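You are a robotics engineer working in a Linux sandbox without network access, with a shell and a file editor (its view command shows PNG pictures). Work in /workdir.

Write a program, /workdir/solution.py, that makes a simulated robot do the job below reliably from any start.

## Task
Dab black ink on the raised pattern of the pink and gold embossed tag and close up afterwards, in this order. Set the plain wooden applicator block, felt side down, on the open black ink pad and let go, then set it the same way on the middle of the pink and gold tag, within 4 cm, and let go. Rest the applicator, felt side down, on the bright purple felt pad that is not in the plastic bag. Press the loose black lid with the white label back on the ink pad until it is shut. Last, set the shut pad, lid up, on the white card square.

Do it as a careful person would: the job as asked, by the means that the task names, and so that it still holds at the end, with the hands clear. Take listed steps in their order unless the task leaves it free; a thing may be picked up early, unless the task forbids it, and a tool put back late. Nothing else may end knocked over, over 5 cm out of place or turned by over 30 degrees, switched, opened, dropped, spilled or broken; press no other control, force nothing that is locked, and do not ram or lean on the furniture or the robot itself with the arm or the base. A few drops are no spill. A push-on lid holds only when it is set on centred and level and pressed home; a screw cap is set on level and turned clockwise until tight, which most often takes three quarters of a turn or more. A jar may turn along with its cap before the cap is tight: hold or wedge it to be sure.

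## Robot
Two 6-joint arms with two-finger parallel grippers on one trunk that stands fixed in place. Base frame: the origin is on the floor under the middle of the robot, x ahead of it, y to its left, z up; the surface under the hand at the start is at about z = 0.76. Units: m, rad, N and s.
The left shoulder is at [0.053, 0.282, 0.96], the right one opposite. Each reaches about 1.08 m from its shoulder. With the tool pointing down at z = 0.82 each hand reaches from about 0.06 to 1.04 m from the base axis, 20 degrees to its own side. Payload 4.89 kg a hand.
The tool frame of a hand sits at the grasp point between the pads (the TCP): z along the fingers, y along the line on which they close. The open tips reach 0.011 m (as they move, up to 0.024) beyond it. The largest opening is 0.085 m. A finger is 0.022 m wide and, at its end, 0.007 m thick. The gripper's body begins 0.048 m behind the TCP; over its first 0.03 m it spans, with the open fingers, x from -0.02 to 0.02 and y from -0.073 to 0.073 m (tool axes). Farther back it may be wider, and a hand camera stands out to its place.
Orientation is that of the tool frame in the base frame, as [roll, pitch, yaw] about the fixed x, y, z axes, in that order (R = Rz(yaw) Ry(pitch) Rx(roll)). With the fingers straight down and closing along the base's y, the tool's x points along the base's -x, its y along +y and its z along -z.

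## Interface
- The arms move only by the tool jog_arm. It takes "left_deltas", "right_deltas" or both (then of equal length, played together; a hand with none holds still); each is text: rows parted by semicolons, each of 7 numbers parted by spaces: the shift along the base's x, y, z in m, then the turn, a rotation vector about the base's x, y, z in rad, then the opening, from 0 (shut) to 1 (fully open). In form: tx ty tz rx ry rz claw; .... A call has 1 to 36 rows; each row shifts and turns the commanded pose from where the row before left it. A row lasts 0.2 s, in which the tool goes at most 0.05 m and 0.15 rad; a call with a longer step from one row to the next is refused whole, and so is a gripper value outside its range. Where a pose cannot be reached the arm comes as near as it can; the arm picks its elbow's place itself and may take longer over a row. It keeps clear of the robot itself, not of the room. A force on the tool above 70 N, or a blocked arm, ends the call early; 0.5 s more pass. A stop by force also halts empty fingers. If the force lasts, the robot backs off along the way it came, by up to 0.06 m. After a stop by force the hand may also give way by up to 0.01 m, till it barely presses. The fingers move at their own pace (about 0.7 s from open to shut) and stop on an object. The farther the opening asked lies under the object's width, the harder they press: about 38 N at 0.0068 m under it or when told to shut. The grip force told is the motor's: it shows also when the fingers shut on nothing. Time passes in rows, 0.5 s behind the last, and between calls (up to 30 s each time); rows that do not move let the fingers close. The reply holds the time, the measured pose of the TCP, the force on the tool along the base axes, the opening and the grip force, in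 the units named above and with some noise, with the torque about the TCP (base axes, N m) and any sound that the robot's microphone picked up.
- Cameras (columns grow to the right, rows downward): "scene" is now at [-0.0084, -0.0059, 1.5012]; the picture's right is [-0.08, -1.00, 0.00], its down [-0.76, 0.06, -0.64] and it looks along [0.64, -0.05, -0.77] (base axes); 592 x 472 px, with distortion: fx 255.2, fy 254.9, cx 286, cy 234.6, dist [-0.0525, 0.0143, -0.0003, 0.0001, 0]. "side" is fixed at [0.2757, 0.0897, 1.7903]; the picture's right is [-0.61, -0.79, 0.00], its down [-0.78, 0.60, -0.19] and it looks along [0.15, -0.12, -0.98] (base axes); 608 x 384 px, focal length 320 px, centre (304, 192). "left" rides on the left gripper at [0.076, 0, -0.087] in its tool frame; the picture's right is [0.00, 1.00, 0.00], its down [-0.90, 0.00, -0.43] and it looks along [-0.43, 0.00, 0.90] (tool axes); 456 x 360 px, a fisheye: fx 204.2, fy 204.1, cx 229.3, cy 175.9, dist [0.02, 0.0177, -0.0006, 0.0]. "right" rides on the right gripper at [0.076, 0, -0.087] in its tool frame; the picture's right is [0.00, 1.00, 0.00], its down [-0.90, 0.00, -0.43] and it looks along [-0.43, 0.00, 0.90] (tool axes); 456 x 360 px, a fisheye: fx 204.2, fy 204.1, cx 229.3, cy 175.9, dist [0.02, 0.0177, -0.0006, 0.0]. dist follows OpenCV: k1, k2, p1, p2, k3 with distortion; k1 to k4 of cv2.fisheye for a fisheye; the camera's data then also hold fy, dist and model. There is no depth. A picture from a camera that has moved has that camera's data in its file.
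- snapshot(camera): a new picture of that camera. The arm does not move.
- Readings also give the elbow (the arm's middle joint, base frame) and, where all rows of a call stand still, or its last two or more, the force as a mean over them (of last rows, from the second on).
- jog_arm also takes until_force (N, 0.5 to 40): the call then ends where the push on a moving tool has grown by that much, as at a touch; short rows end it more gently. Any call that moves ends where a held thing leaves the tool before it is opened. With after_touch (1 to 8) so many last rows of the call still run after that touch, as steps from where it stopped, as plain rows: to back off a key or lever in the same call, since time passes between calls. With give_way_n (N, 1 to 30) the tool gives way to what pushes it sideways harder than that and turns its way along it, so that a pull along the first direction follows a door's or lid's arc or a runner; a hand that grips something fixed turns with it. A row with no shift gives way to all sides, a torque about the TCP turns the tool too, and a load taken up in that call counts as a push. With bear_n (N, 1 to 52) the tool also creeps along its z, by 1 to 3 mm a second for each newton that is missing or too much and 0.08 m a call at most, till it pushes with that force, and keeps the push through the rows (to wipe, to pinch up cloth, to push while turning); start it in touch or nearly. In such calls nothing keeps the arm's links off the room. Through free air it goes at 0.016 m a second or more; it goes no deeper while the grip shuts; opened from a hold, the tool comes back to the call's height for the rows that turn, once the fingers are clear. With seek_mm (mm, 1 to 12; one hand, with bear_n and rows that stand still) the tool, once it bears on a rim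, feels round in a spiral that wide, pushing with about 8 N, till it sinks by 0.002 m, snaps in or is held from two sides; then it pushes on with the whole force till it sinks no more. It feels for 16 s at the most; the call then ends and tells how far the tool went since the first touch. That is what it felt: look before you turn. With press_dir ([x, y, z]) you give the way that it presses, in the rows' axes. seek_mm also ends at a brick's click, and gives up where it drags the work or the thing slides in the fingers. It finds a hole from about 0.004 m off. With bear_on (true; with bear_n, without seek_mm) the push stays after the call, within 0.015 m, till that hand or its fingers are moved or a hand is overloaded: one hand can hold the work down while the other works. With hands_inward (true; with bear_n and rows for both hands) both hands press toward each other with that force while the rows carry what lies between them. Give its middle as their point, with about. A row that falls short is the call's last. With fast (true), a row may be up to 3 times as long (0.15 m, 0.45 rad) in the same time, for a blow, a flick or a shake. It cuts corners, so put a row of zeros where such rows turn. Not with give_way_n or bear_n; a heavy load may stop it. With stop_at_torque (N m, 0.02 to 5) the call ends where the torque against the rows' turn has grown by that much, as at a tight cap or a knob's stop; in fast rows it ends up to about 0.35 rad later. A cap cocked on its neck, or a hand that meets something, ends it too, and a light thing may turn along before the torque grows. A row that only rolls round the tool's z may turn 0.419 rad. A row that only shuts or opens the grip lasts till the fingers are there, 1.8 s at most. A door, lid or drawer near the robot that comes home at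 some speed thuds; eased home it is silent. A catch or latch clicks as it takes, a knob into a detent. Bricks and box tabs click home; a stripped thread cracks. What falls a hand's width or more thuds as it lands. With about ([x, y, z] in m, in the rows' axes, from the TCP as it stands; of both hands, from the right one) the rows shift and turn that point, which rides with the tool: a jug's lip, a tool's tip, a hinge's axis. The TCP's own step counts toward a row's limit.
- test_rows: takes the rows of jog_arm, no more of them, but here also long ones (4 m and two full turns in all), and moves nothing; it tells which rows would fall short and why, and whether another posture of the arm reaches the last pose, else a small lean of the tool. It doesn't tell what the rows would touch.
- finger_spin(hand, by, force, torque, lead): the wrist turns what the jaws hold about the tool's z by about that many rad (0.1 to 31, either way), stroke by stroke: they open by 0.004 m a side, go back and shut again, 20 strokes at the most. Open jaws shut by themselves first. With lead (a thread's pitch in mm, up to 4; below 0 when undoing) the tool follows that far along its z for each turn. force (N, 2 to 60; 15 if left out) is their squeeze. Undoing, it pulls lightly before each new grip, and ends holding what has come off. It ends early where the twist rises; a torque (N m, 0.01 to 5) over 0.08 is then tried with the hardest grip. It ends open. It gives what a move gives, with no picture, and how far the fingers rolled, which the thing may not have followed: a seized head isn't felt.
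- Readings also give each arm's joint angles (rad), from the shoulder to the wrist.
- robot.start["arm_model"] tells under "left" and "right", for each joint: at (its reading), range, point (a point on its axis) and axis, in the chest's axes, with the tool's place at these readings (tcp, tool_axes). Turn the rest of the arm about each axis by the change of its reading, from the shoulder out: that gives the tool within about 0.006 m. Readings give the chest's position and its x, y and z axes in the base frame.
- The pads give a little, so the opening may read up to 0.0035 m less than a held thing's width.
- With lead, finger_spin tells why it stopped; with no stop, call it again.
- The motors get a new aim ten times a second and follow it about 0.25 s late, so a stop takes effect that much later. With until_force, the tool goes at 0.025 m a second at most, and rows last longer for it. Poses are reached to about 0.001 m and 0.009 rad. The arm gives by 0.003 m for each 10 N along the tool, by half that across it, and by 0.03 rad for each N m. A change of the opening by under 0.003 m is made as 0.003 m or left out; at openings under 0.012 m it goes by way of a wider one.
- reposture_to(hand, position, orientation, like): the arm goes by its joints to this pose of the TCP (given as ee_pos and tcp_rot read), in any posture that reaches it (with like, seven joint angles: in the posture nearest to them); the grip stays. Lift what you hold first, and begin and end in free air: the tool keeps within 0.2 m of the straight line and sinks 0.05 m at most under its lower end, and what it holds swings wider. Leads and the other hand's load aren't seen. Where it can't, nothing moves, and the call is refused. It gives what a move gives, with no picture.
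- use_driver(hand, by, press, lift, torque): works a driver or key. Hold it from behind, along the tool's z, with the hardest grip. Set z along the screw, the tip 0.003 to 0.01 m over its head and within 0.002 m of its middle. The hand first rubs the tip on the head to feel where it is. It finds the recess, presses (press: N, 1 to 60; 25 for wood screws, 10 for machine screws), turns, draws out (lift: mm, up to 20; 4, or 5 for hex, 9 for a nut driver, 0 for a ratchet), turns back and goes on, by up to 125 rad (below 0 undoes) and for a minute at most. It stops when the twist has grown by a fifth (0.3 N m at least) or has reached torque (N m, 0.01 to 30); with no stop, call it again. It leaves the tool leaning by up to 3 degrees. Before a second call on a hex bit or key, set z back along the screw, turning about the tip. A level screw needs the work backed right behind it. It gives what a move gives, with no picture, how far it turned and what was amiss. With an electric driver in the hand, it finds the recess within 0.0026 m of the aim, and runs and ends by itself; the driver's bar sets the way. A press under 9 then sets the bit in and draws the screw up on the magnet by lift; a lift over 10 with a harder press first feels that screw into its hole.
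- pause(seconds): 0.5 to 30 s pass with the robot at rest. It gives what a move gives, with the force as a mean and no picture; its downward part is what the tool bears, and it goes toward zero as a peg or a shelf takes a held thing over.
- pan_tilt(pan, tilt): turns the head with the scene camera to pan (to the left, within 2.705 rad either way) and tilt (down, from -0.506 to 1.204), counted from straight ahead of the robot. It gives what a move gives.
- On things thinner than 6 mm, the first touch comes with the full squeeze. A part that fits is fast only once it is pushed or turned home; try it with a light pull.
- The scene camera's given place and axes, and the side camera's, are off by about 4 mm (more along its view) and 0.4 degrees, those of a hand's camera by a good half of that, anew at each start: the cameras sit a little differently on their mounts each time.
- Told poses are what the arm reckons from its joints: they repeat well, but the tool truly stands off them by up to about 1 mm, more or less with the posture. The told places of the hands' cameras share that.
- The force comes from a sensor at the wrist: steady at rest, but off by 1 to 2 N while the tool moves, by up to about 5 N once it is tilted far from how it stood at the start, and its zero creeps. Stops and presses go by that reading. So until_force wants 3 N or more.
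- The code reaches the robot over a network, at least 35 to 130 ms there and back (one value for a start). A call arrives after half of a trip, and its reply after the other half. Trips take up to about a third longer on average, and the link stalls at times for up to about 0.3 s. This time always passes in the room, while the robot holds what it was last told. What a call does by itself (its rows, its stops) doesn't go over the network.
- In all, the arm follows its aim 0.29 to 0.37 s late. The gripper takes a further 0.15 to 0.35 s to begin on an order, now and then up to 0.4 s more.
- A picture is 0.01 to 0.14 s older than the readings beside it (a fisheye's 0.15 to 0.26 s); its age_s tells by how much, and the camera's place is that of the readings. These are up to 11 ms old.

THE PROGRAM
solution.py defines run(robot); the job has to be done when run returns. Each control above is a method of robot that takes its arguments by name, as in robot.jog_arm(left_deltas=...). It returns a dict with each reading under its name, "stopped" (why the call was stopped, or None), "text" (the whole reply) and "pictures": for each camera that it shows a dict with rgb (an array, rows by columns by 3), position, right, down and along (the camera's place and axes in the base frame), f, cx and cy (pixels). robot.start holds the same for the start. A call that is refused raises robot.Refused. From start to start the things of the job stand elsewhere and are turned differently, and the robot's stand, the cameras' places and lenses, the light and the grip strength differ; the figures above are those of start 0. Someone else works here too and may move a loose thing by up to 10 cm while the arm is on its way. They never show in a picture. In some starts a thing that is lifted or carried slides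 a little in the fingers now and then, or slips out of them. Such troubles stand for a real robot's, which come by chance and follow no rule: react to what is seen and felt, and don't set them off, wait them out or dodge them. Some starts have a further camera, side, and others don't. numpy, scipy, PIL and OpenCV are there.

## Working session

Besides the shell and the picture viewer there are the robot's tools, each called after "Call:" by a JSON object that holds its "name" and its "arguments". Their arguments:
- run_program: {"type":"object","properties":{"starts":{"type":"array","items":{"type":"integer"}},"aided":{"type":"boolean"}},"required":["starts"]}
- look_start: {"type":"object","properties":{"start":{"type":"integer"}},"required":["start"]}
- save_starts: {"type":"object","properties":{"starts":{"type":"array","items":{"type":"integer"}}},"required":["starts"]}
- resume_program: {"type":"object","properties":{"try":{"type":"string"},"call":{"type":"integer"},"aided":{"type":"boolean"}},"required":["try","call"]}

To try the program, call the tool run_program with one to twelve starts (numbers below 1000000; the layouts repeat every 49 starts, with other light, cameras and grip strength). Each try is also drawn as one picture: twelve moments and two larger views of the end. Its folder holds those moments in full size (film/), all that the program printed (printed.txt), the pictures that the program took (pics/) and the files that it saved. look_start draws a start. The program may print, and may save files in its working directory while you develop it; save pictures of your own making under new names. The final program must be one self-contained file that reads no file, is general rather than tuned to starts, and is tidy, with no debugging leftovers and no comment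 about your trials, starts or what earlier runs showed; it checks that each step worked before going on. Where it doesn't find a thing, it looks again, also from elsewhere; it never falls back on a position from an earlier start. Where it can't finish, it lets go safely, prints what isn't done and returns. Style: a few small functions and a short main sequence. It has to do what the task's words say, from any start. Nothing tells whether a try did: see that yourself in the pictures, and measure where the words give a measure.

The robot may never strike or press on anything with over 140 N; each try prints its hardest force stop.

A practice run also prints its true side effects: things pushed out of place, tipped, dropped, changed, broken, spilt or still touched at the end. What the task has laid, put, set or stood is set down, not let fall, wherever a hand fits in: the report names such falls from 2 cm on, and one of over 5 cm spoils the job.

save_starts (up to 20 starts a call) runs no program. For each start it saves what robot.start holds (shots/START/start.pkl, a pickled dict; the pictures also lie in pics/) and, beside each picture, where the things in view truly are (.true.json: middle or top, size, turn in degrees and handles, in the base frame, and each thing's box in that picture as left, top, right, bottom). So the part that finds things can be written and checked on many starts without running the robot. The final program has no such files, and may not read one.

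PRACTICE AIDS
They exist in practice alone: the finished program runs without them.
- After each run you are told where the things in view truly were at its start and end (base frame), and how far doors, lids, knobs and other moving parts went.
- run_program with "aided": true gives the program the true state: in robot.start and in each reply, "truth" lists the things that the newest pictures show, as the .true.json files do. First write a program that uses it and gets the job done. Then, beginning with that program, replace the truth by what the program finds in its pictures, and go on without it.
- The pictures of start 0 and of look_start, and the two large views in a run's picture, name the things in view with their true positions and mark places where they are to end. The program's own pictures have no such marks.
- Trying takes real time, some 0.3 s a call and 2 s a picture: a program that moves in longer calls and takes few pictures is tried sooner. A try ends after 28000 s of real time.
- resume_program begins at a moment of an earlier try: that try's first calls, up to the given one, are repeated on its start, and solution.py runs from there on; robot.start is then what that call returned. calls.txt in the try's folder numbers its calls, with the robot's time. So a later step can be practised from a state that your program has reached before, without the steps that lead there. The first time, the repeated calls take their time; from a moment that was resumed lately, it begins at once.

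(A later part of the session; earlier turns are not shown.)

```bash
cd /workdir; mkdir -p dev; cat > dev/truth.py <<'E'
import json,glob,pickle
def truth(s):
    T={}
    for f in sorted(glob.glob(f'/workdir/shots/{s}/pics/*.true.json')):
        for t in json.load(open(f))['things']:
            T.setdefault(t['name'],t)
    return T
def start(s): return pickle.load(open(f'/workdir/shots/{s}/start.pkl','rb'))
E
cd dev; python3 -c "
from truth import *
import collections
c=collections.Counter()
for s in range(49):
    T=truth(s); c.update(T.keys())
    d=start(s)
    print(s,list(d['pictures']),d['head pan, tilt'], d['left_ee_pos'],d['right_ee_pos'])
    for n in T:
        if n in('wooden ink applicator','black ink pad','inked embossed tag','purple felt pad','white mount board square') or 'lid' in n and 'flut' not in n:
            t=T[n];print('   ',n,t['centre'],t.get('size'),t.get('yaw'),t.get('tilt'))
print(c)
"
```

```text
0 ['scene', 'right', 'left', 'side'] [-0.075, 0.873] [0.538, 0.2612, 1.019] [0.5284, -0.2785, 1.0438]
    wooden ink applicator [0.812, 0.012, 0.773] [0.056, 0.036, 0.021] 178.0 0
    black ink pad [0.627, -0.2, 0.768] [0.096, 0.066, 0.016] 170.0 0
    inked embossed tag [0.319, 0.15, 0.761] [0.079, 0.158, 0.001] 138.0 0
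    purple felt pad [0.866, 0.124, 0.761] None None None
    white mount board square [0.389, -0.217, 0.761] [0.1, 0.1, 0.002] -55.0 0
1 ['scene', 'right', 'left', 'side'] [0.03, 0.984] [0.5998, 0.1913, 1.0465] [0.5726, -0.2275, 1.0191]
    wooden ink applicator [0.937, 0.068, 0.773] [0.056, 0.036, 0.021] 156.0 0
    black ink pad [0.572, -0.227, 0.768] [0.096, 0.066, 0.016] -23.0 0
    inked embossed tag [0.352, 0.228, 0.761] [0.079, 0.158, 0.001] -79.0 0
    purple felt pad [0.866, 0.124, 0.761] None None None
    white mount board square [0.318, -0.231, 0.761] [0.1, 0.1, 0.002] -133.0 0
2 ['scene', 'right', 'left', 'side'] [-0.236, 0.955] [0.5267, 0.1915, 0.9814] [0.6759, -0.2834, 1.0487]
    wooden ink applicator [0.702, 0.139, 0.773] [0.056, 0.036, 0.021] 78.0 0
    black ink pad [0.613, -0.16, 0.768] [0.096, 0.066, 0.016] -141.0 0
    inked embossed tag [0.31, 0.179, 0.761] [0.079, 0.158, 0.001] -153.0 0
    purple felt pad [0.866, 0.124, 0.761] None None None
    white mount board square [0.447, -0.208, 0.761] [0.1, 0.1, 0.002] -172.0 0
    ink pad lid [0.42, 0.0, 0.766] [0.096, 0.066, 0.012] -90.0 0
3 ['scene', 'right', 'left', 'side'] [0.049, 0.782] [0.6774, 0.3701, 0.9657] [0.5415, -0.1437, 1.0583]
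    wooden ink applicator [0.722, 0.247, 0.773] [0.056, 0.036, 0.021] -29.0 0
    black ink pad [0.559, -0.065, 0.768] [0.096, 0.066, 0.016] -94.0 0
    inked embossed tag [0.411, 0.383, 0.761] [0.079, 0.158, 0.001] -142.0 0
    purple felt pad [0.916, 0.124, 0.761] None None None
    white mount board square [0.469, -0.35, 0.761] [0.1, 0.1, 0.002] -52.0 0
4 ['scene', 'right', 'left', 'side'] [0.091, 0.909] [0.5254, 0.1958, 0.9805] [0.657, -0.2583, 0.9962]
    wooden ink applicator [0.912, 0.069, 0.773] [0.056, 0.036, 0.021] 148.0 0
    black ink pad [0.616, -0.168, 0.768] [0.096, 0.066, 0.016] -113.0 0
    inked embossed tag [0.475, 0.4, 0.761] [0.079, 0.158, 0.001] 76.0 0
    purple felt pad [0.866, 0.124, 0.761] None None None
    white mount board square [0.441, -0.333, 0.761] [0.1, 0.1, 0.002] -9.0 0
    ink pad lid [0.42, 0.0, 0.766] [0.096, 0.066, 0.012] -90.0 0
5 ['scene', 'right', 'left', 'side'] [0.035, 0.876] [0.6075, 0.3572, 1.0215] [0.5417, -0.1448, 0.988]
    wooden ink applicator [0.69, 0.15, 0.773] [0.056, 0.036, 0.021] 159.0 0
    black ink pad [0.7, -0.175, 0.768] [0.096, 0.066, 0.016] -43.0 0
    inked embossed tag [0.462, 0.23, 0.761] [0.079, 0.158, 0.001] 32.0 0
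    purple felt pad [0.966, 0.124, 0.761] None None None
    white mount board square [0.448, -0.163, 0.761] [0.1, 0.1, 0.002] -19.0 0
    ink pad lid [0.52, 0.0, 0.766] [0.096, 0.066, 0.012] -90.0 0
6 ['scene', 'right', 'left', 'side'] [0.002, 0.927] [0.5994, 0.3317, 0.9611] [0.6423, -0.2563, 1.0116]
    wooden ink applicator [0.637, 0.183, 0.773] [0.056, 0.036, 0.021] -168.0 0
    black ink pad [0.584, -0.112, 0.768] [0.096, 0.066, 0.016] -140.0 0
    inked embossed tag [0.489, 0.314, 0.761] [0.079, 0.158, 0.001] -69.0 0
    purple felt pad [0.866, 0.124, 0.761] None None None
    white mount board square [0.482, -0.294, 0.761] [0.1, 0.1, 0.002] -110.0 0
7 ['scene', 'right', 'left', 'side'] [0.061, 1.025] [0.5056, 0.2419, 0.9865] [0.6971, -0.2757, 1.0393]
    wooden ink applicator [0.638, 0.003, 0.773] [0.056, 0.036, 0.021] -162.0 0
    black ink pad [0.629, -0.197, 0.768] [0.096, 0.066, 0.016] -33.0 0
    inked embossed tag [0.392, 0.363, 0.761] [0.079, 0.158, 0.001] 80.0 0
    purple felt pad [0.916, 0.124, 0.761] None None None
    white mount board square [0.429, -0.326, 0.761] [0.1, 0.1, 0.002] -84.0 0
    ink pad lid [0.47, 0.0, 0.766] [0.096, 0.066, 0.012] -90.0 0
8 ['scene', 'right', 'left', 'side'] [-0.058, 0.852] [0.7268, 0.2892, 0.9692] [0.5127, -0.2272, 1.0105]
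    wooden ink applicator [0.724, 0.075, 0.773] [0.056, 0.036, 0.021] -145.0 0
    black ink pad [0.636, -0.132, 0.768] [0.096, 0.066, 0.016] -137.0 0
    inked embossed tag [0.352, 0.225, 0.761] [0.079, 0.158, 0.001] -10.0 0
    purple felt pad [0.916, 0.174, 0.761] None None None
    white mount board square [0.362, -0.24, 0.761] [0.1, 0.1, 0.002] 133.0 0
9 ['scene', 'right', 'left', 'side'] [0.323, 0.948] [0.5169, 0.2181, 1.0197] [0.618, -0.2445, 1.0168]
    wooden ink applicator [0.801, 0.137, 0.773] [0.056, 0.036, 0.021] -56.0 0
    black ink pad [0.648, -0.203, 0.768] [0.096, 0.066, 0.016] -39.0 0
    inked embossed tag [0.427, 0.329, 0.761] [0.079, 0.158, 0.001] -126.0 0
    purple felt pad [0.916, 0.124, 0.761] None None None
    white mount board square [0.348, -0.076, 0.761] [0.1, 0.1, 0.002] -152.0 0
    ink pad lid [0.47, 0.0, 0.766] [0.096, 0.066, 0.012] -90.0 0
10 ['scene', 'right', 'left', 'side'] [-0.124, 0.916] [0.6219, 0.3185, 1.0616] [0.6423, -0.3281, 0.965]
    wooden ink applicator [1.008, 0.052, 0.773] [0.056, 0.036, 0.021] -88.0 0
    black ink pad [0.564, -0.149, 0.768] [0.096, 0.066, 0.016] -140.0 0
    inked embossed tag [0.493, 0.367, 0.761] [0.079, 0.158, 0.001] 61.0 0
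    purple felt pad [0.916, 0.124, 0.761] None None None
    white mount board square [0.388, -0.33, 0.761] [0.1, 0.1, 0.002] -84.0 0
11 ['scene', 'right', 'left', 'side'] [0.337, 0.871] [0.6254, 0.315, 0.9954] [0.5418, -0.1435, 1.0325]
    wooden ink applicator [0.602, 0.141, 0.773] [0.056, 0.036, 0.021] 110.0 0
    black ink pad [0.679, -0.173, 0.768] [0.096, 0.066, 0.016] -86.0 0
    inked embossed tag [0.543, 0.426, 0.761] [0.079, 0.158, 0.001] -2.0 0
    purple felt pad [0.916, 0.174, 0.761] None None None
    white mount board square [0.378, -0.155, 0.761] [0.1, 0.1, 0.002] -157.0 0
12 ['scene', 'right', 'left', 'side'] [0.035, 0.894] [0.5307, 0.1805, 1.0263] [0.669, -0.2444, 0.9606]
    wooden ink applicator [0.712, 0.058, 0.773] [0.056, 0.036, 0.021] 109.0 0
    black ink pad [0.576, -0.125, 0.768] [0.096, 0.066, 0.016] -9.0 0
    inked embossed tag [0.406, 0.248, 0.761] [0.079, 0.158, 0.001] -135.0 0
    purple felt pad [0.866, 0.124, 0.761] None None None
    white mount board square [0.362, -0.278, 0.761] [0.1, 0.1, 0.002] 68.0 0
    ink pad lid [0.42, 0.0, 0.766] [0.096, 0.066, 0.012] -90.0 0
13 ['scene', 'right', 'left', 'side'] [-0.101, 0.84] [0.6135, 0.2564, 1.028] [0.664, -0.2053, 0.9814]
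    wooden ink applicator [0.744, 0.057, 0.773] [0.056, 0.036, 0.021] -67.0 0
    black ink pad [0.672, -0.196, 0.768] [0.096, 0.066, 0.016] -74.0 0
    inked embossed tag [0.427, 0.297, 0.761] [0.079, 0.158, 0.001] 174.0 0
    purple felt pad [0.916, 0.124, 0.761] None None None
    white mount board square [0.386, -0.27, 0.761] [0.1, 0.1, 0.002] 99.0 0
14 ['scene', 'right', 'left', 'side'] [0.033, 0.908] [0.5189, 0.2098, 1.0227] [0.5577, -0.2728, 1.0213]
    wooden ink applicator [0.93, 0.041, 0.773] [0.056, 0.036, 0.021] -142.0 0
    black ink pad [0.619, -0.178, 0.768] [0.096, 0.066, 0.016] -65.0 0
    inked embossed tag [0.317, 0.164, 0.761] [0.079, 0.158, 0.001] 120.0 0
    purple felt pad [0.866, 0.124, 0.761] None None None
    white mount board square [0.336, -0.192, 0.761] [0.1, 0.1, 0.002] -3.0 0
    ink pad lid [0.42, 0.0, 0.766] [0.096, 0.066, 0.012] -90.0 0
15 ['scene', 'right', 'left', 'side'] [0.18, 0.785] [0.6543, 0.2893, 0.9661] [0.555, -0.2571, 1.0308]
    wooden ink applicator [0.635, 0.073, 0.773] [0.056, 0.036, 0.021] -89.0 0
    black ink pad [0.677, -0.153, 0.768] [0.096, 0.066, 0.016] -5.0 0
    inked embossed tag [0.463, 0.374, 0.761] [0.079, 0.158, 0.001] 80.0 0
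    purple felt pad [0.966, 0.124, 0.761] None None None
    white mount board square [0.527, -0.236, 0.761] [0.1, 0.1, 0.002] -47.0 0
16 ['scene', 'right', 'left', 'side'] [-0.106, 0.808] [0.6099, 0.2123, 0.9568] [0.688, -0.2425, 1.0369]
    wooden ink applicator [0.686, 0.058, 0.773] [0.056, 0.036, 0.021] -37.0 0
    black ink pad [0.557, -0.158, 0.768] [0.096, 0.066, 0.016] 5.0 0
    inked embossed tag [0.465, 0.149, 0.761] [0.079, 0.158, 0.001] -50.0 0
    purple felt pad [0.916, 0.124, 0.761] None None None
    white mount board square [0.409, -0.177, 0.761] [0.1, 0.1, 0.002] -58.0 0
17 ['scene', 'right', 'left', 'side'] [-0.126, 0.815] [0.5452, 0.1299, 0.9707] [0.5212, -0.2074, 1.0358]
    wooden ink applicator [0.976, -0.056, 0.773] [0.056, 0.036, 0.021] -6.0 0
    black ink pad [0.567, -0.177, 0.768] [0.096, 0.066, 0.016] -60.0 0
    inked embossed tag [0.368, 0.158, 0.761] [0.079, 0.158, 0.001] -148.0 0
    purple felt pad [0.866, 0.074, 0.761] None None None
    white mount board square [0.41, -0.215, 0.761] [0.1, 0.1, 0.002] 38.0 0
    ink pad lid [0.42, -0.05, 0.766] [0.096, 0.066, 0.012] -90.0 0
18 ['scene', 'right', 'left', 'side'] [0.361, 1.03] [0.5724, 0.2599, 1.0022] [0.5437, -0.137, 1.043]
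    wooden ink applicator [0.641, -0.096, 0.773] [0.056, 0.036, 0.021] -173.0 0
    black ink pad [0.528, -0.112, 0.768] [0.096, 0.066, 0.016] -32.0 0
    inked embossed tag [0.419, 0.369, 0.761] [0.079, 0.158, 0.001] 5.0 0
    purple felt pad [0.866, 0.174, 0.761] None None None
    white mount board square [0.322, -0.096, 0.761] [0.1, 0.1, 0.002] -71.0 0
19 ['scene', 'right', 'left', 'side'] [0.297, 0.967] [0.5659, 0.4238, 0.9998] [0.5364, -0.1602, 1.0563]
    wooden ink applicator [0.785, 0.2, 0.773] [0.056, 0.036, 0.021] 55.0 0
    black ink pad [0.644, -0.21, 0.768] [0.096, 0.066, 0.016] -96.0 0
    inked embossed tag [0.499, 0.451, 0.761] [0.079, 0.158, 0.001] 31.0 0
    purple felt pad [0.916, 0.174, 0.761] None None None
    white mount board square [0.358, 0.046, 0.761] [0.1, 0.1, 0.002] 103.0 0
    ink pad lid [0.47, 0.05, 0.766] [0.096, 0.066, 0.012] -90.0 0
20 ['scene', 'right', 'left', 'side'] [-0.005, 0.813] [0.6304, 0.308, 0.9894] [0.6351, -0.2276, 1.0452]
    wooden ink applicator [0.87, 0.023, 0.773] [0.056, 0.036, 0.021] -42.0 0
    black ink pad [0.609, -0.23, 0.768] [0.096, 0.066, 0.016] 36.0 0
    inked embossed tag [0.524, 0.287, 0.761] [0.079, 0.158, 0.001] -4.0 0
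    purple felt pad [0.916, 0.124, 0.761] None None None
    white mount board square [0.387, -0.319, 0.761] [0.1, 0.1, 0.002] 49.0 0
21 ['scene', 'right', 'left', 'side'] [-0.035, 0.895] [0.5375, 0.261, 1.0282] [0.6747, -0.2944, 1.0083]
    wooden ink applicator [0.772, -0.009, 0.773] [0.056, 0.036, 0.021] 164.0 0
    black ink pad [0.64, -0.182, 0.768] [0.096, 0.066, 0.016] -82.0 0
    inked embossed tag [0.521, 0.294, 0.761] [0.079, 0.158, 0.001] -151.0 0
    purple felt pad [0.916, 0.124, 0.761] None None None
    white mount board square [0.353, -0.195, 0.761] [0.1, 0.1, 0.002] -26.0 0
22 ['scene', 'right', 'left', 'side'] [0.11, 0.78] [0.5055, 0.2424, 1.0574] [0.5314, -0.1804, 1.0471]
    wooden ink applicator [0.766, 0.245, 0.773] [0.056, 0.036, 0.021] -103.0 0
    black ink pad [0.696, -0.193, 0.768] [0.096, 0.066, 0.016] -164.0 0
    inked embossed tag [0.474, 0.215, 0.761] [0.079, 0.158, 0.001] 155.0 0
    purple felt pad [0.966, 0.124, 0.761] None None None
    white mount board square [0.502, -0.195, 0.761] [0.1, 0.1, 0.002] 23.0 0
    ink pad lid [0.52, 0.0, 0.766] [0.096, 0.066, 0.012] -90.0 0
23 ['scene', 'right', 'left', 'side'] [0.037, 0.834] [0.6371, 0.2865, 0.9672] [0.6381, -0.233, 0.9568]
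    wooden ink applicator [0.579, 0.088, 0.773] [0.056, 0.036, 0.021] -49.0 0
    black ink pad [0.66, -0.143, 0.768] [0.096, 0.066, 0.016] 78.0 0
    inked embossed tag [0.384, 0.353, 0.761] [0.079, 0.158, 0.001] 108.0 0
    purple felt pad [0.916, 0.124, 0.761] None None None
    white mount board square [0.353, -0.256, 0.761] [0.1, 0.1, 0.002] -41.0 0
24 ['scene', 'right', 'left', 'side'] [-0.087, 0.986] [0.5328, 0.1743, 1.0154] [0.6233, -0.2482, 0.9752]
    wooden ink applicator [0.747, 0.042, 0.773] [0.056, 0.036, 0.021] -51.0 0
    black ink pad [0.709, -0.174, 0.768] [0.096, 0.066, 0.016] 17.0 0
    inked embossed tag [0.468, 0.156, 0.761] [0.079, 0.158, 0.001] -145.0 0
    purple felt pad [0.966, 0.124, 0.761] None None None
    white mount board square [0.509, -0.219, 0.761] [0.1, 0.1, 0.002] -33.0 0
    ink pad lid [0.52, 0.0, 0.766] [0.096, 0.066, 0.012] -90.0 0
25 ['scene', 'right', 'left', 'side'] [0.241, 0.979] [0.6793, 0.3535, 0.9944] [0.5464, -0.2653, 1.0015]
    wooden ink applicator [0.85, 0.018, 0.773] [0.056, 0.036, 0.021] 42.0 0
    black ink pad [0.62, -0.196, 0.768] [0.096, 0.066, 0.016] 113.0 0
    inked embossed tag [0.36, 0.25, 0.761] [0.079, 0.158, 0.001] 138.0 0
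    purple felt pad [0.916, 0.124, 0.761] None None None
    white mount board square [0.491, -0.137, 0.761] [0.1, 0.1, 0.002] 155.0 0
26 ['scene', 'right', 'left', 'side'] [-0.035, 0.935] [0.6072, 0.3137, 1.0009] [0.6054, -0.2258, 1.024]
    wooden ink applicator [1.023, -0.032, 0.773] [0.056, 0.036, 0.021] -4.0 0
    black ink pad [0.684, -0.214, 0.768] [0.096, 0.066, 0.016] 99.0 0
    inked embossed tag [0.507, 0.289, 0.761] [0.079, 0.158, 0.001] -161.0 0
    purple felt pad [0.916, 0.124, 0.761] None None None
    white mount board square [0.542, -0.234, 0.761] [0.1, 0.1, 0.002] 8.0 0
27 ['scene', 'right', 'left', 'side'] [-0.155, 1.021] [0.6744, 0.2079, 0.9953] [0.613, -0.2975, 1.0473]
    wooden ink applicator [0.835, -0.047, 0.773] [0.056, 0.036, 0.021] 9.0 0
    black ink pad [0.625, -0.193, 0.768] [0.096, 0.066, 0.016] -43.0 0
    inked embossed tag [0.374, 0.271, 0.761] [0.079, 0.158, 0.001] -165.0 0
    purple felt pad [0.916, 0.074, 0.761] None None None
    white mount board square [0.354, -0.316, 0.761] [0.1, 0.1, 0.002] -54.0 0
28 ['scene', 'right', 'left', 'side'] [-0.271, 0.916] [0.575, 0.1831, 1.0518] [0.679, -0.3997, 1.0305]
    wooden ink applicator [0.761, 0.106, 0.773] [0.056, 0.036, 0.021] 40.0 0
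    black ink pad [0.621, -0.237, 0.768] [0.096, 0.066, 0.016] -113.0 0
    inked embossed tag [0.46, 0.238, 0.761] [0.079, 0.158, 0.001] 63.0 0
    purple felt pad [0.916, 0.124, 0.761] None None None
    white mount board square [0.455, -0.357, 0.761] [0.1, 0.1, 0.002] -166.0 0
    ink pad lid [0.47, 0.0, 0.766] [0.096, 0.066, 0.012] -90.0 0
29 ['scene', 'right', 'left', 'side'] [0.29, 0.915] [0.5611, 0.25, 1.0379] [0.6103, -0.2955, 0.9813]
    wooden ink applicator [0.674, 0.142, 0.773] [0.056, 0.036, 0.021] 124.0 0
    black ink pad [0.636, -0.233, 0.768] [0.096, 0.066, 0.016] 93.0 0
    inked embossed tag [0.434, 0.346, 0.761] [0.079, 0.158, 0.001] -116.0 0
    purple felt pad [0.916, 0.074, 0.761] None None None
    white mount board square [0.361, -0.19, 0.761] [0.1, 0.1, 0.002] 151.0 0
    ink pad lid [0.47, -0.05, 0.766] [0.096, 0.066, 0.012] -90.0 0
30 ['scene', 'right', 'left', 'side'] [0.012, 0.843] [0.5369, 0.1616, 0.9619] [0.6033, -0.2629, 1.0095]
    wooden ink applicator [0.986, 0.068, 0.773] [0.056, 0.036, 0.021] -84.0 0
    black ink pad [0.629, -0.256, 0.768] [0.096, 0.066, 0.016] 119.0 0
    inked embossed tag [0.498, 0.313, 0.761] [0.079, 0.158, 0.001] 172.0 0
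    purple felt pad [0.916, 0.074, 0.761] None None None
    white mount board square [0.438, -0.184, 0.761] [0.1, 0.1, 0.002] -24.0 0
    ink pad lid [0.47, -0.05, 0.766] [0.096, 0.066, 0.012] -90.0 0
31 ['scene', 'right', 'left', 'side'] [0.096, 0.908] [0.6796, 0.4167, 1.0205] [0.5932, -0.2028, 1.0526]
    wooden ink applicator [0.77, 0.178, 0.773] [0.056, 0.036, 0.021] -35.0 0
    black ink pad [0.641, 0.012, 0.768] [0.096, 0.066, 0.016] 15.0 0
    inked embossed tag [0.378, 0.231, 0.761] [0.079, 0.158, 0.001] -19.0 0
    purple felt pad [0.916, 0.174, 0.761] None None None
    white mount board square [0.532, -0.25, 0.761] [0.1, 0.1, 0.002] -133.0 0
32 ['scene', 'right', 'left', 'side'] [0.119, 0.946] [0.692, 0.3775, 1.0023] [0.5452, -0.1309, 1.0378]
    wooden ink applicator [0.693, 0.194, 0.773] [0.056, 0.036, 0.021] 6.0 0
    black ink pad [0.596, -0.069, 0.768] [0.096, 0.066, 0.016] 25.0 0
    inked embossed tag [0.468, 0.207, 0.761] [0.079, 0.158, 0.001] -63.0 0
    purple felt pad [0.916, 0.174, 0.761] None None None
    white mount board square [0.494, -0.23, 0.761] [0.1, 0.1, 0.002] -75.0 0
33 ['scene', 'right', 'left', 'side'] [0.112, 0.88] [0.6459, 0.3674, 0.9706] [0.5412, -0.1468, 0.972]
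    wooden ink applicator [0.611, 0.132, 0.773] [0.056, 0.036, 0.021] -101.0 0
    black ink pad [0.561, -0.002, 0.768] [0.096, 0.066, 0.016] -95.0 0
    inked embossed tag [0.4, 0.396, 0.761] [0.079, 0.158, 0.001] 111.0 0
    purple felt pad [0.866, 0.174, 0.761] None None None
    white mount board square [0.482, -0.303, 0.761] [0.1, 0.1, 0.002] -52.0 0
34 ['scene', 'right', 'left', 'side'] [0.237, 0.855] [0.5809, 0.2195, 1.0228] [0.5748, -0.1609, 0.9862]
    wooden ink applicator [0.691, 0.156, 0.773] [0.056, 0.036, 0.021] 13.0 0
    black ink pad [0.611, -0.167, 0.768] [0.096, 0.066, 0.016] -6.0 0
    inked embossed tag [0.367, 0.292, 0.761] [0.079, 0.158, 0.001] -67.0 0
    purple felt pad [0.916, 0.124, 0.761] None None None
    white mount board square [0.366, -0.247, 0.761] [0.1, 0.1, 0.002] -70.0 0
    ink pad lid [0.47, 0.0, 0.766] [0.096, 0.066, 0.012] -90.0 0
35 ['scene', 'right', 'left', 'side'] [0.023, 0.757] [0.6916, 0.2809, 0.97] [0.6718, -0.2585, 1.0451]
    wooden ink applicator [0.751, 0.02, 0.773] [0.056, 0.036, 0.021] 175.0 0
    black ink pad [0.635, -0.179, 0.768] [0.096, 0.066, 0.016] 99.0 0
    inked embossed tag [0.452, 0.387, 0.761] [0.079, 0.158, 0.001] -25.0 0
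    purple felt pad [0.916, 0.124, 0.761] None None None
    white mount board square [0.497, -0.296, 0.761] [0.1, 0.1, 0.002] -144.0 0
36 ['scene', 'right', 'left', 'side'] [-0.363, 0.956] [0.5872, 0.2529, 1.0609] [0.6023, -0.2268, 1.0333]
    wooden ink applicator [0.789, 0.101, 0.773] [0.056, 0.036, 0.021] 157.0 0
    black ink pad [0.575, -0.221, 0.768] [0.096, 0.066, 0.016] -172.0 0
    inked embossed tag [0.338, 0.142, 0.761] [0.079, 0.158, 0.001] -3.0 0
    purple felt pad [0.916, 0.124, 0.761] None None None
    white mount board square [0.472, -0.358, 0.761] [0.1, 0.1, 0.002] -67.0 0
37 ['scene', 'right', 'left', 'side'] [0.281, 0.782] [0.5673, 0.3587, 1.054] [0.5895, -0.1108, 0.9641]
    wooden ink applicator [0.861, 0.192, 0.773] [0.056, 0.036, 0.021] 24.0 0
    black ink pad [0.711, -0.101, 0.768] [0.096, 0.066, 0.016] 92.0 0
    inked embossed tag [0.493, 0.45, 0.761] [0.079, 0.158, 0.001] -139.0 0
    purple felt pad [0.966, 0.174, 0.761] None None None
    white mount board square [0.58, -0.121, 0.761] [0.1, 0.1, 0.002] 62.0 0
    ink pad lid [0.52, 0.05, 0.766] [0.096, 0.066, 0.012] -90.0 0
38 ['scene', 'right', 'left', 'side'] [0.028, 0.911] [0.6475, 0.2479, 1.0616] [0.557, -0.2625, 1.0665]
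    wooden ink applicator [0.933, 0.11, 0.773] [0.056, 0.036, 0.021] 45.0 0
    black ink pad [0.612, -0.078, 0.768] [0.096, 0.066, 0.016] 120.0 0
    inked embossed tag [0.338, 0.234, 0.761] [0.079, 0.158, 0.001] -170.0 0
    purple felt pad [0.866, 0.124, 0.761] None None None
    white mount board square [0.432, -0.298, 0.761] [0.1, 0.1, 0.002] -106.0 0
39 ['scene', 'right', 'left', 'side'] [-0.052, 0.874] [0.6775, 0.2705, 0.972] [0.6599, -0.2893, 1.0243]
    wooden ink applicator [1.028, 0.043, 0.773] [0.056, 0.036, 0.021] 165.0 0
    black ink pad [0.557, -0.308, 0.768] [0.096, 0.066, 0.016] -20.0 0
    inked embossed tag [0.531, 0.356, 0.761] [0.079, 0.158, 0.001] 50.0 0
    purple felt pad [0.916, 0.074, 0.761] None None None
    white mount board square [0.359, -0.258, 0.761] [0.1, 0.1, 0.002] 156.0 0
40 ['scene', 'right', 'left', 'side'] [-0.07, 0.846] [0.6383, 0.2787, 0.9993] [0.6244, -0.2826, 1.0589]
    wooden ink applicator [0.697, -0.014, 0.773] [0.056, 0.036, 0.021] 128.0 0
    black ink pad [0.57, -0.159, 0.768] [0.096, 0.066, 0.016] 91.0 0
    inked embossed tag [0.375, 0.286, 0.761] [0.079, 0.158, 0.001] -125.0 0
    purple felt pad [0.866, 0.074, 0.761] None None None
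    white mount board square [0.309, -0.326, 0.761] [0.1, 0.1, 0.002] 42.0 0
41 ['scene', 'right', 'left', 'side'] [-0.059, 0.997] [0.6805, 0.2977, 1.0007] [0.538, -0.3052, 0.9832]
    wooden ink applicator [0.84, 0.003, 0.773] [0.056, 0.036, 0.021] 15.0 0
    black ink pad [0.669, -0.106, 0.768] [0.096, 0.066, 0.016] 111.0 0
    inked embossed tag [0.406, 0.152, 0.761] [0.079, 0.158, 0.001] -135.0 0
    purple felt pad [0.916, 0.074, 0.761] None None None
    white mount board square [0.483, -0.272, 0.761] [0.1, 0.1, 0.002] 39.0 0
42 ['scene', 'right', 'left', 'side'] [0.012, 1.007] [0.5206, 0.2099, 1.058] [0.6719, -0.2463, 1.0037]
    wooden ink applicator [0.803, 0.129, 0.773] [0.056, 0.036, 0.021] 171.0 0
    black ink pad [0.637, -0.22, 0.768] [0.096, 0.066, 0.016] 34.0 0
    inked embossed tag [0.518, 0.27, 0.761] [0.079, 0.158, 0.001] 21.0 0
    purple felt pad [0.916, 0.124, 0.761] None None None
    white mount board square [0.394, -0.319, 0.761] [0.1, 0.1, 0.002] -137.0 0
    ink pad lid [0.47, 0.0, 0.766] [0.096, 0.066, 0.012] -90.0 0
43 ['scene', 'right', 'left', 'side'] [0.122, 0.817] [0.6913, 0.2898, 1.049] [0.5348, -0.1675, 1.0011]
    wooden ink applicator [0.943, 0.066, 0.773] [0.056, 0.036, 0.021] 149.0 0
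    black ink pad [0.614, -0.104, 0.768] [0.096, 0.066, 0.016] 69.0 0
    inked embossed tag [0.387, 0.319, 0.761] [0.079, 0.158, 0.001] -102.0 0
    purple felt pad [0.916, 0.124, 0.761] None None None
    white mount board square [0.404, -0.158, 0.761] [0.1, 0.1, 0.002] -142.0 0
    ink pad lid [0.47, 0.0, 0.766] [0.096, 0.066, 0.012] -90.0 0
44 ['scene', 'right', 'left', 'side'] [0.059, 0.948] [0.5839, 0.284, 0.9838] [0.583, -0.2917, 0.9735]
    wooden ink applicator [0.824, 0.074, 0.773] [0.056, 0.036, 0.021] 132.0 0
    black ink pad [0.618, -0.233, 0.768] [0.096, 0.066, 0.016] 166.0 0
    inked embossed tag [0.446, 0.381, 0.761] [0.079, 0.158, 0.001] -125.0 0
    purple felt pad [0.916, 0.124, 0.761] None None None
    white mount board square [0.461, -0.291, 0.761] [0.1, 0.1, 0.002] 48.0 0
45 ['scene', 'right', 'left', 'side'] [0.243, 0.974] [0.5339, 0.2887, 0.9787] [0.6572, -0.1827, 0.9841]
    wooden ink applicator [0.744, 0.307, 0.773] [0.056, 0.036, 0.021] -51.0 0
    black ink pad [0.635, -0.011, 0.768] [0.096, 0.066, 0.016] 67.0 0
    inked embossed tag [0.561, 0.434, 0.761] [0.079, 0.158, 0.001] 26.0 0
    purple felt pad [0.966, 0.174, 0.761] None None None
    white mount board square [0.536, -0.176, 0.761] [0.1, 0.1, 0.002] -171.0 0
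    ink pad lid [0.52, 0.05, 0.766] [0.096, 0.066, 0.012] -90.0 0
46 ['scene', 'right', 'left', 'side'] [-0.25, 0.981] [0.5989, 0.3096, 1.0501] [0.6016, -0.2552, 0.9644]
    wooden ink applicator [0.766, 0.145, 0.773] [0.056, 0.036, 0.021] -173.0 0
    black ink pad [0.615, -0.138, 0.768] [0.096, 0.066, 0.016] 171.0 0
    inked embossed tag [0.488, 0.173, 0.761] [0.079, 0.158, 0.001] -150.0 0
    purple felt pad [0.916, 0.074, 0.761] None None None
    white mount board square [0.484, -0.203, 0.761] [0.1, 0.1, 0.002] -90.0 0
    ink pad lid [0.47, -0.05, 0.766] [0.096, 0.066, 0.012] -90.0 0
47 ['scene', 'right', 'left', 'side'] [0.141, 0.963] [0.6536, 0.226, 0.9973] [0.6014, -0.2367, 0.9657]
    wooden ink applicator [0.814, 0.044, 0.773] [0.056, 0.036, 0.021] -13.0 0
    black ink pad [0.608, -0.238, 0.768] [0.096, 0.066, 0.016] 65.0 0
    inked embossed tag [0.483, 0.259, 0.761] [0.079, 0.158, 0.001] -6.0 0
    purple felt pad [0.966, 0.074, 0.761] None None None
    white mount board square [0.423, -0.149, 0.761] [0.1, 0.1, 0.002] 0.0 0
    ink pad lid [0.52, -0.05, 0.766] [0.096, 0.066, 0.012] -90.0 0
48 ['scene', 'right', 'left', 'side'] [-0.34, 0.96] [0.67, 0.2781, 1.0128] [0.6646, -0.2355, 0.9752]
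    wooden ink applicator [0.693, 0.198, 0.773] [0.056, 0.036, 0.021] 73.0 0
    black ink pad [0.665, -0.054, 0.768] [0.096, 0.066, 0.016] -92.0 0
    inked embossed tag [0.429, 0.185, 0.761] [0.079, 0.158, 0.001] 94.0 0
    purple felt pad [0.916, 0.124, 0.761] None None None
    white mount board square [0.355, -0.286, 0.761] [0.1, 0.1, 0.002] -7.0 0
Counter({'wooden ink applicator': 49, 'black ink pad': 49, 'inked embossed tag': 49, 'purple felt pad': 49, 'white mount board square': 49, 'fluted lid': 49, 'embossing powder jar': 49, 'green felt pad': 45, 'foil tape roll': 37, 'tan felt pad': 34, 'press lever': 33, 'clean felt pad': 33, 'upper die': 29, 'stained craft sheet': 28, 'magenta felt pad': 24, 'smooth foil tag': 22, 'ink pad lid': 21, 'embossing press': 19, 'embossed silver tag': 17, 'speckled grey felt pad': 16, 'clear plastic bag': 16, 'violet felt pad': 12, 'lamp head': 10, 'pink felt pad': 8, 'black felt pad': 6, 'bottle cap': 3, 'heat tool switch': 2, 'rust felt pad': 1, 'heat tool': 1, 'used brown applicator felt': 1})
```

```bash
cd /workdir; python3 -c "
import cv2,numpy as np
for k in range(0,48,12):
    ims=[cv2.resize(cv2.imread(f'shots/{s}/pics/000_scene.png')[110:380,90:490],None,fx=1.25,fy=1.25,interpolation=cv2.INTER_CUBIC) for s in range(k,k+12)]
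    for i,im in enumerate(ims): cv2.putText(im,str(k+i),(5,20),0,0.7,(0,255,0),2)
    cv2.imwrite(f'dev/m{k}.png',np.vstack([np.hstack(ims[i:i+3]) for i in range(0,12,3)]))
"
```

```text
(no output)
```

View /workdir/dev/m0.png

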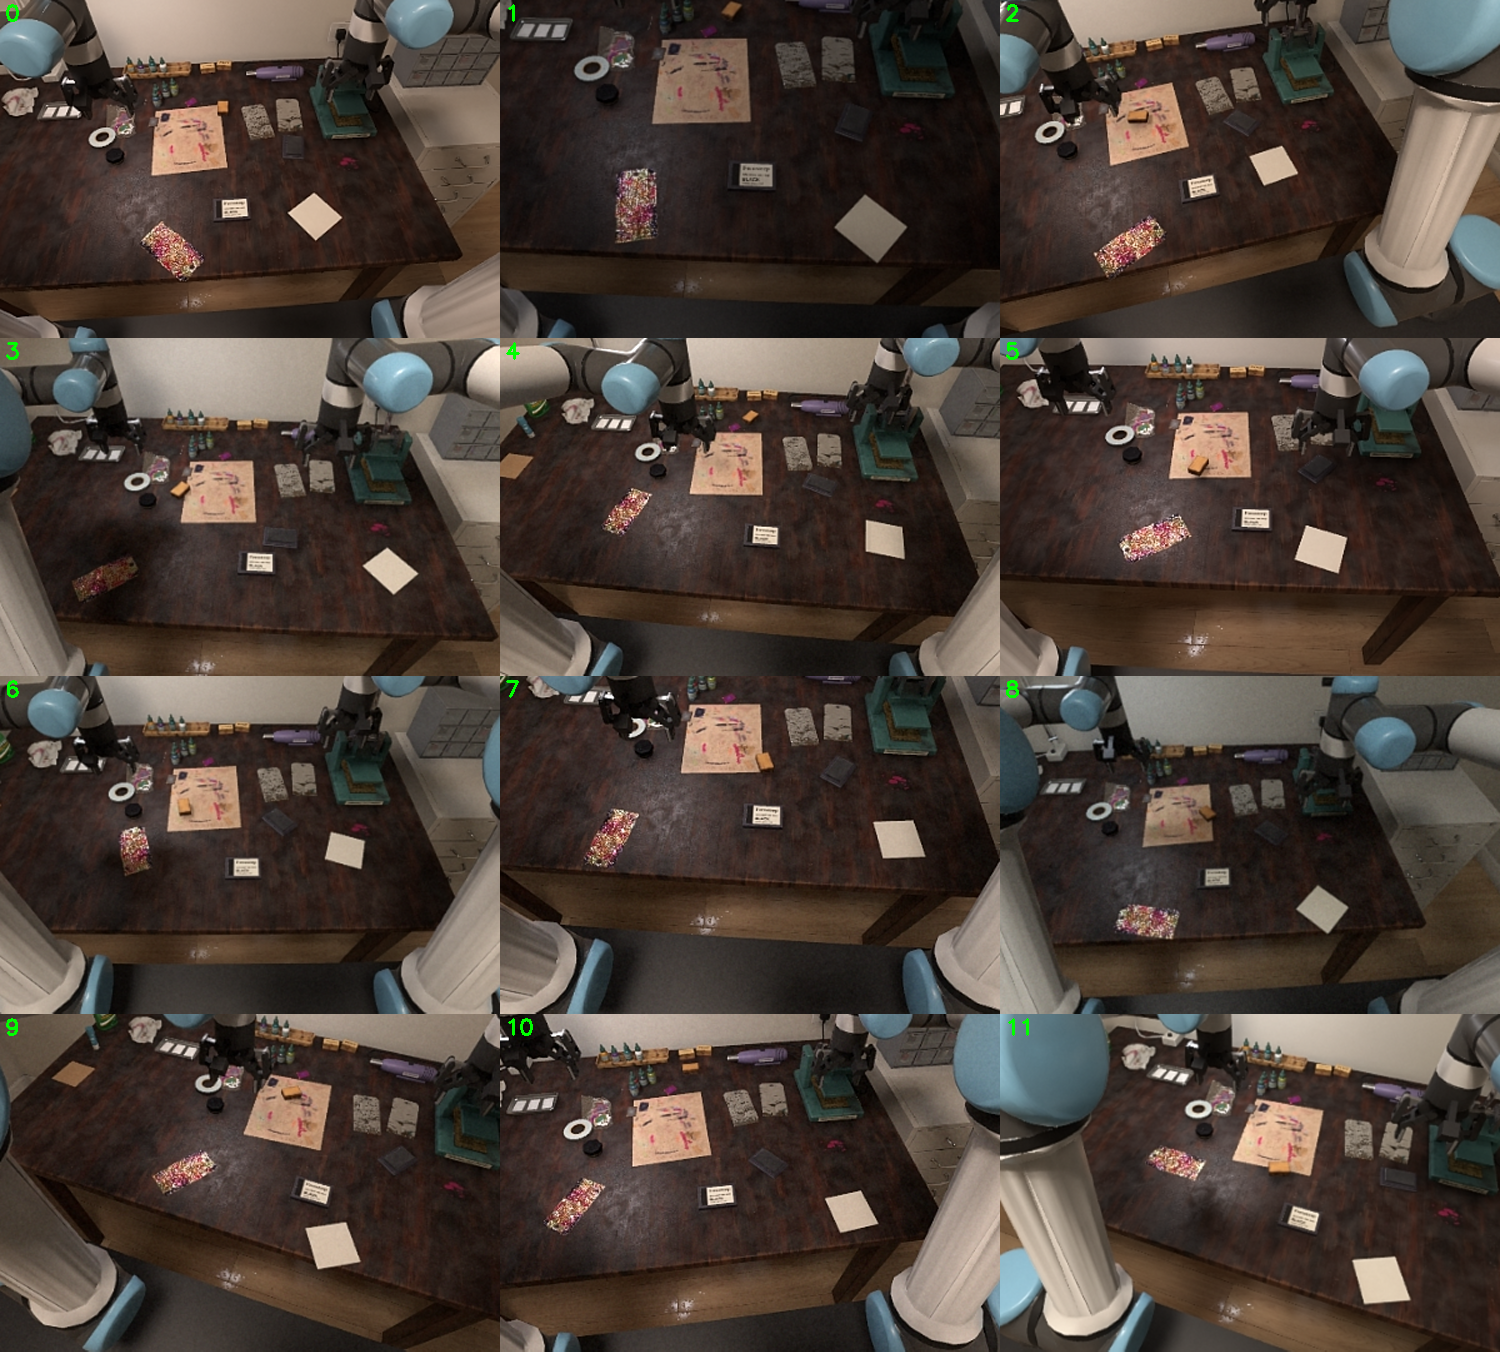

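```bash
cd /workdir; python3 -c "
import cv2,numpy as np
ims=[cv2.resize(cv2.imread(f'shots/{s}/pics/000_{c}.png'),None,fx=1.7,fy=1.7,interpolation=cv2.INTER_CUBIC) for s in (3,10) for c in ('left','right')]
cv2.imwrite('dev/h.png',np.vstack([np.hstack(ims[:2]),np.hstack(ims[2:])]))
"; cd dev; python3 -c "
from truth import *
seen={}
for s in range(49):
    T=truth(s); f=T['purple felt pad']['centre']; dx,dy=f[0]-0.866,f[1]-0.124
    for n,t in T.items():
        if n not in seen:
            seen[n]=1; c=t['centre']; print(s,n,[round(c[0]-dx,3),round(c[1]-dy,3),c[2]],{k:v for k,v in t.items() if k not in('name','centre','box','own_corners','corners')})
"
```

```text
0 wooden ink applicator [0.812, 0.012, 0.773] {'size': [0.056, 0.036, 0.021], 'yaw': 178.0, 'tilt': 0, 'foot_top_z': [0.763, 0.783]}
0 black ink pad [0.627, -0.2, 0.768] {'size': [0.096, 0.066, 0.016], 'yaw': 170.0, 'tilt': 0, 'foot_top_z': [0.76, 0.776]}
0 inked embossed tag [0.319, 0.15, 0.761] {'size': [0.079, 0.158, 0.001], 'yaw': 138.0, 'tilt': 0, 'foot_top_z': [0.76, 0.761]}
0 purple felt pad [0.866, 0.124, 0.761] {'top_z': 0.761, 'lies_open': 1.0}
0 white mount board square [0.389, -0.217, 0.761] {'size': [0.1, 0.1, 0.002], 'yaw': -55.0, 'tilt': 0, 'foot_top_z': [0.76, 0.762]}
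0 fluted lid [0.621, 0.339, 0.78] {'size': [0.053, 0.053, 0.012], 'yaw': -120.0, 'tilt': 0, 'foot_top_z': [0.774, 0.786]}
0 embossing powder jar [0.621, 0.339, 0.771] {'size': [0.045, 0.045, 0.023], 'yaw': -120.0, 'tilt': 0, 'foot_top_z': [0.76, 0.783]}
0 press lever [0.818, -0.385, 0.997] {'handles': [[0.83, -0.385, 1.142]], 'moves': 'turns', 'axis': [0.0, -1.0, 0.0], 'pivot': [0.81, -0.385, 0.902], 'now': -0.0, 'shut_open': [0.0, 80.0]}
0 upper die [0.762, -0.385, 0.848] {'moves': 'slides', 'axis': [0.0, 0.0, -1.0], 'now': -0.0, 'shut_open': [0.0, 0.038]}
0 green felt pad [0.744, 0.335, 0.77] {'top_z': 0.774, 'lies_open': 1.0}
0 foil tape roll [0.706, 0.397, 0.768] {'size': [0.083, 0.084, 0.015], 'yaw': -90.0, 'tilt': 0, 'foot_top_z': [0.76, 0.775]}
0 tan felt pad [0.74, 0.337, 0.767] {'top_z': 0.771, 'lies_open': 1.0}
0 stained craft sheet [0.698, 0.125, 0.76] {'top_z': 0.763, 'lies_open': 1.0}
0 clean felt pad [0.745, 0.327, 0.763] {'top_z': 0.765, 'lies_open': 1.0}
0 magenta felt pad [0.757, 0.359, 0.765] {'top_z': 0.768, 'lies_open': 1.0}
1 smooth foil tag [0.78, -0.211, 0.761] {'size': [0.079, 0.158, 0.001], 'yaw': -94.0, 'tilt': 0, 'foot_top_z': [0.76, 0.761]}
1 speckled grey felt pad [0.776, 0.245, 0.762] {'top_z': 0.762, 'lies_open': 1.0}
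1 embossing press [0.77, -0.385, 0.837] {'size': [0.176, 0.24, 0.155], 'yaw': -90.0, 'tilt': 0, 'foot_top_z': [0.76, 0.915]}
1 embossed silver tag [0.755, -0.099, 0.761] {'size': [0.079, 0.158, 0.001], 'yaw': -82.0, 'tilt': 0, 'foot_top_z': [0.76, 0.761]}
1 black felt pad [0.794, 0.208, 0.762] {'top_z': 0.762, 'lies_open': 1.0}
2 ink pad lid [0.42, 0.0, 0.766] {'size': [0.096, 0.066, 0.012], 'yaw': -90.0, 'tilt': 0, 'foot_top_z': [0.76, 0.772]}
3 clear plastic bag [0.793, 0.36, 0.766] {'top_z': 0.786}
3 pink felt pad [0.786, 0.359, 0.762] {'top_z': 0.763, 'lies_open': 1.0}
3 violet felt pad [0.794, 0.341, 0.767] {'top_z': 0.77, 'lies_open': 1.0}
3 rust felt pad [0.822, 0.351, 0.764] {'top_z': 0.765, 'lies_open': 1.0}
5 lamp head [0.735, 0.397, 1.303] {'moves': 'turns', 'axis': [-0.62, 0.79, 0.0], 'pivot': [0.874, 0.421, 1.36], 'now': -0.0, 'shut_open': [-30.0, 30.0]}
8 bottle cap [0.861, 0.239, 0.814] {'size': [0.019, 0.019, 0.028], 'yaw': -86.0, 'tilt': 0, 'foot_top_z': [0.8, 0.828]}
12 heat tool switch [0.985, -0.205, 0.811] {'moves': 'slides', 'axis': [0.0, 1.0, 0.0], 'now': 0.0, 'shut_open': [0.0, 0.01]}
12 heat tool [0.985, -0.188, 0.784] {'size': [0.215, 0.048, 0.048], 'yaw': -90.0, 'tilt': 0, 'foot_top_z': [0.76, 0.808]}
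45 used brown applicator felt [0.644, 0.257, 0.761] {'size': [0.05, 0.032, 0.003], 'yaw': -51.0, 'tilt': 180, 'foot_top_z': [0.76, 0.763]}
```

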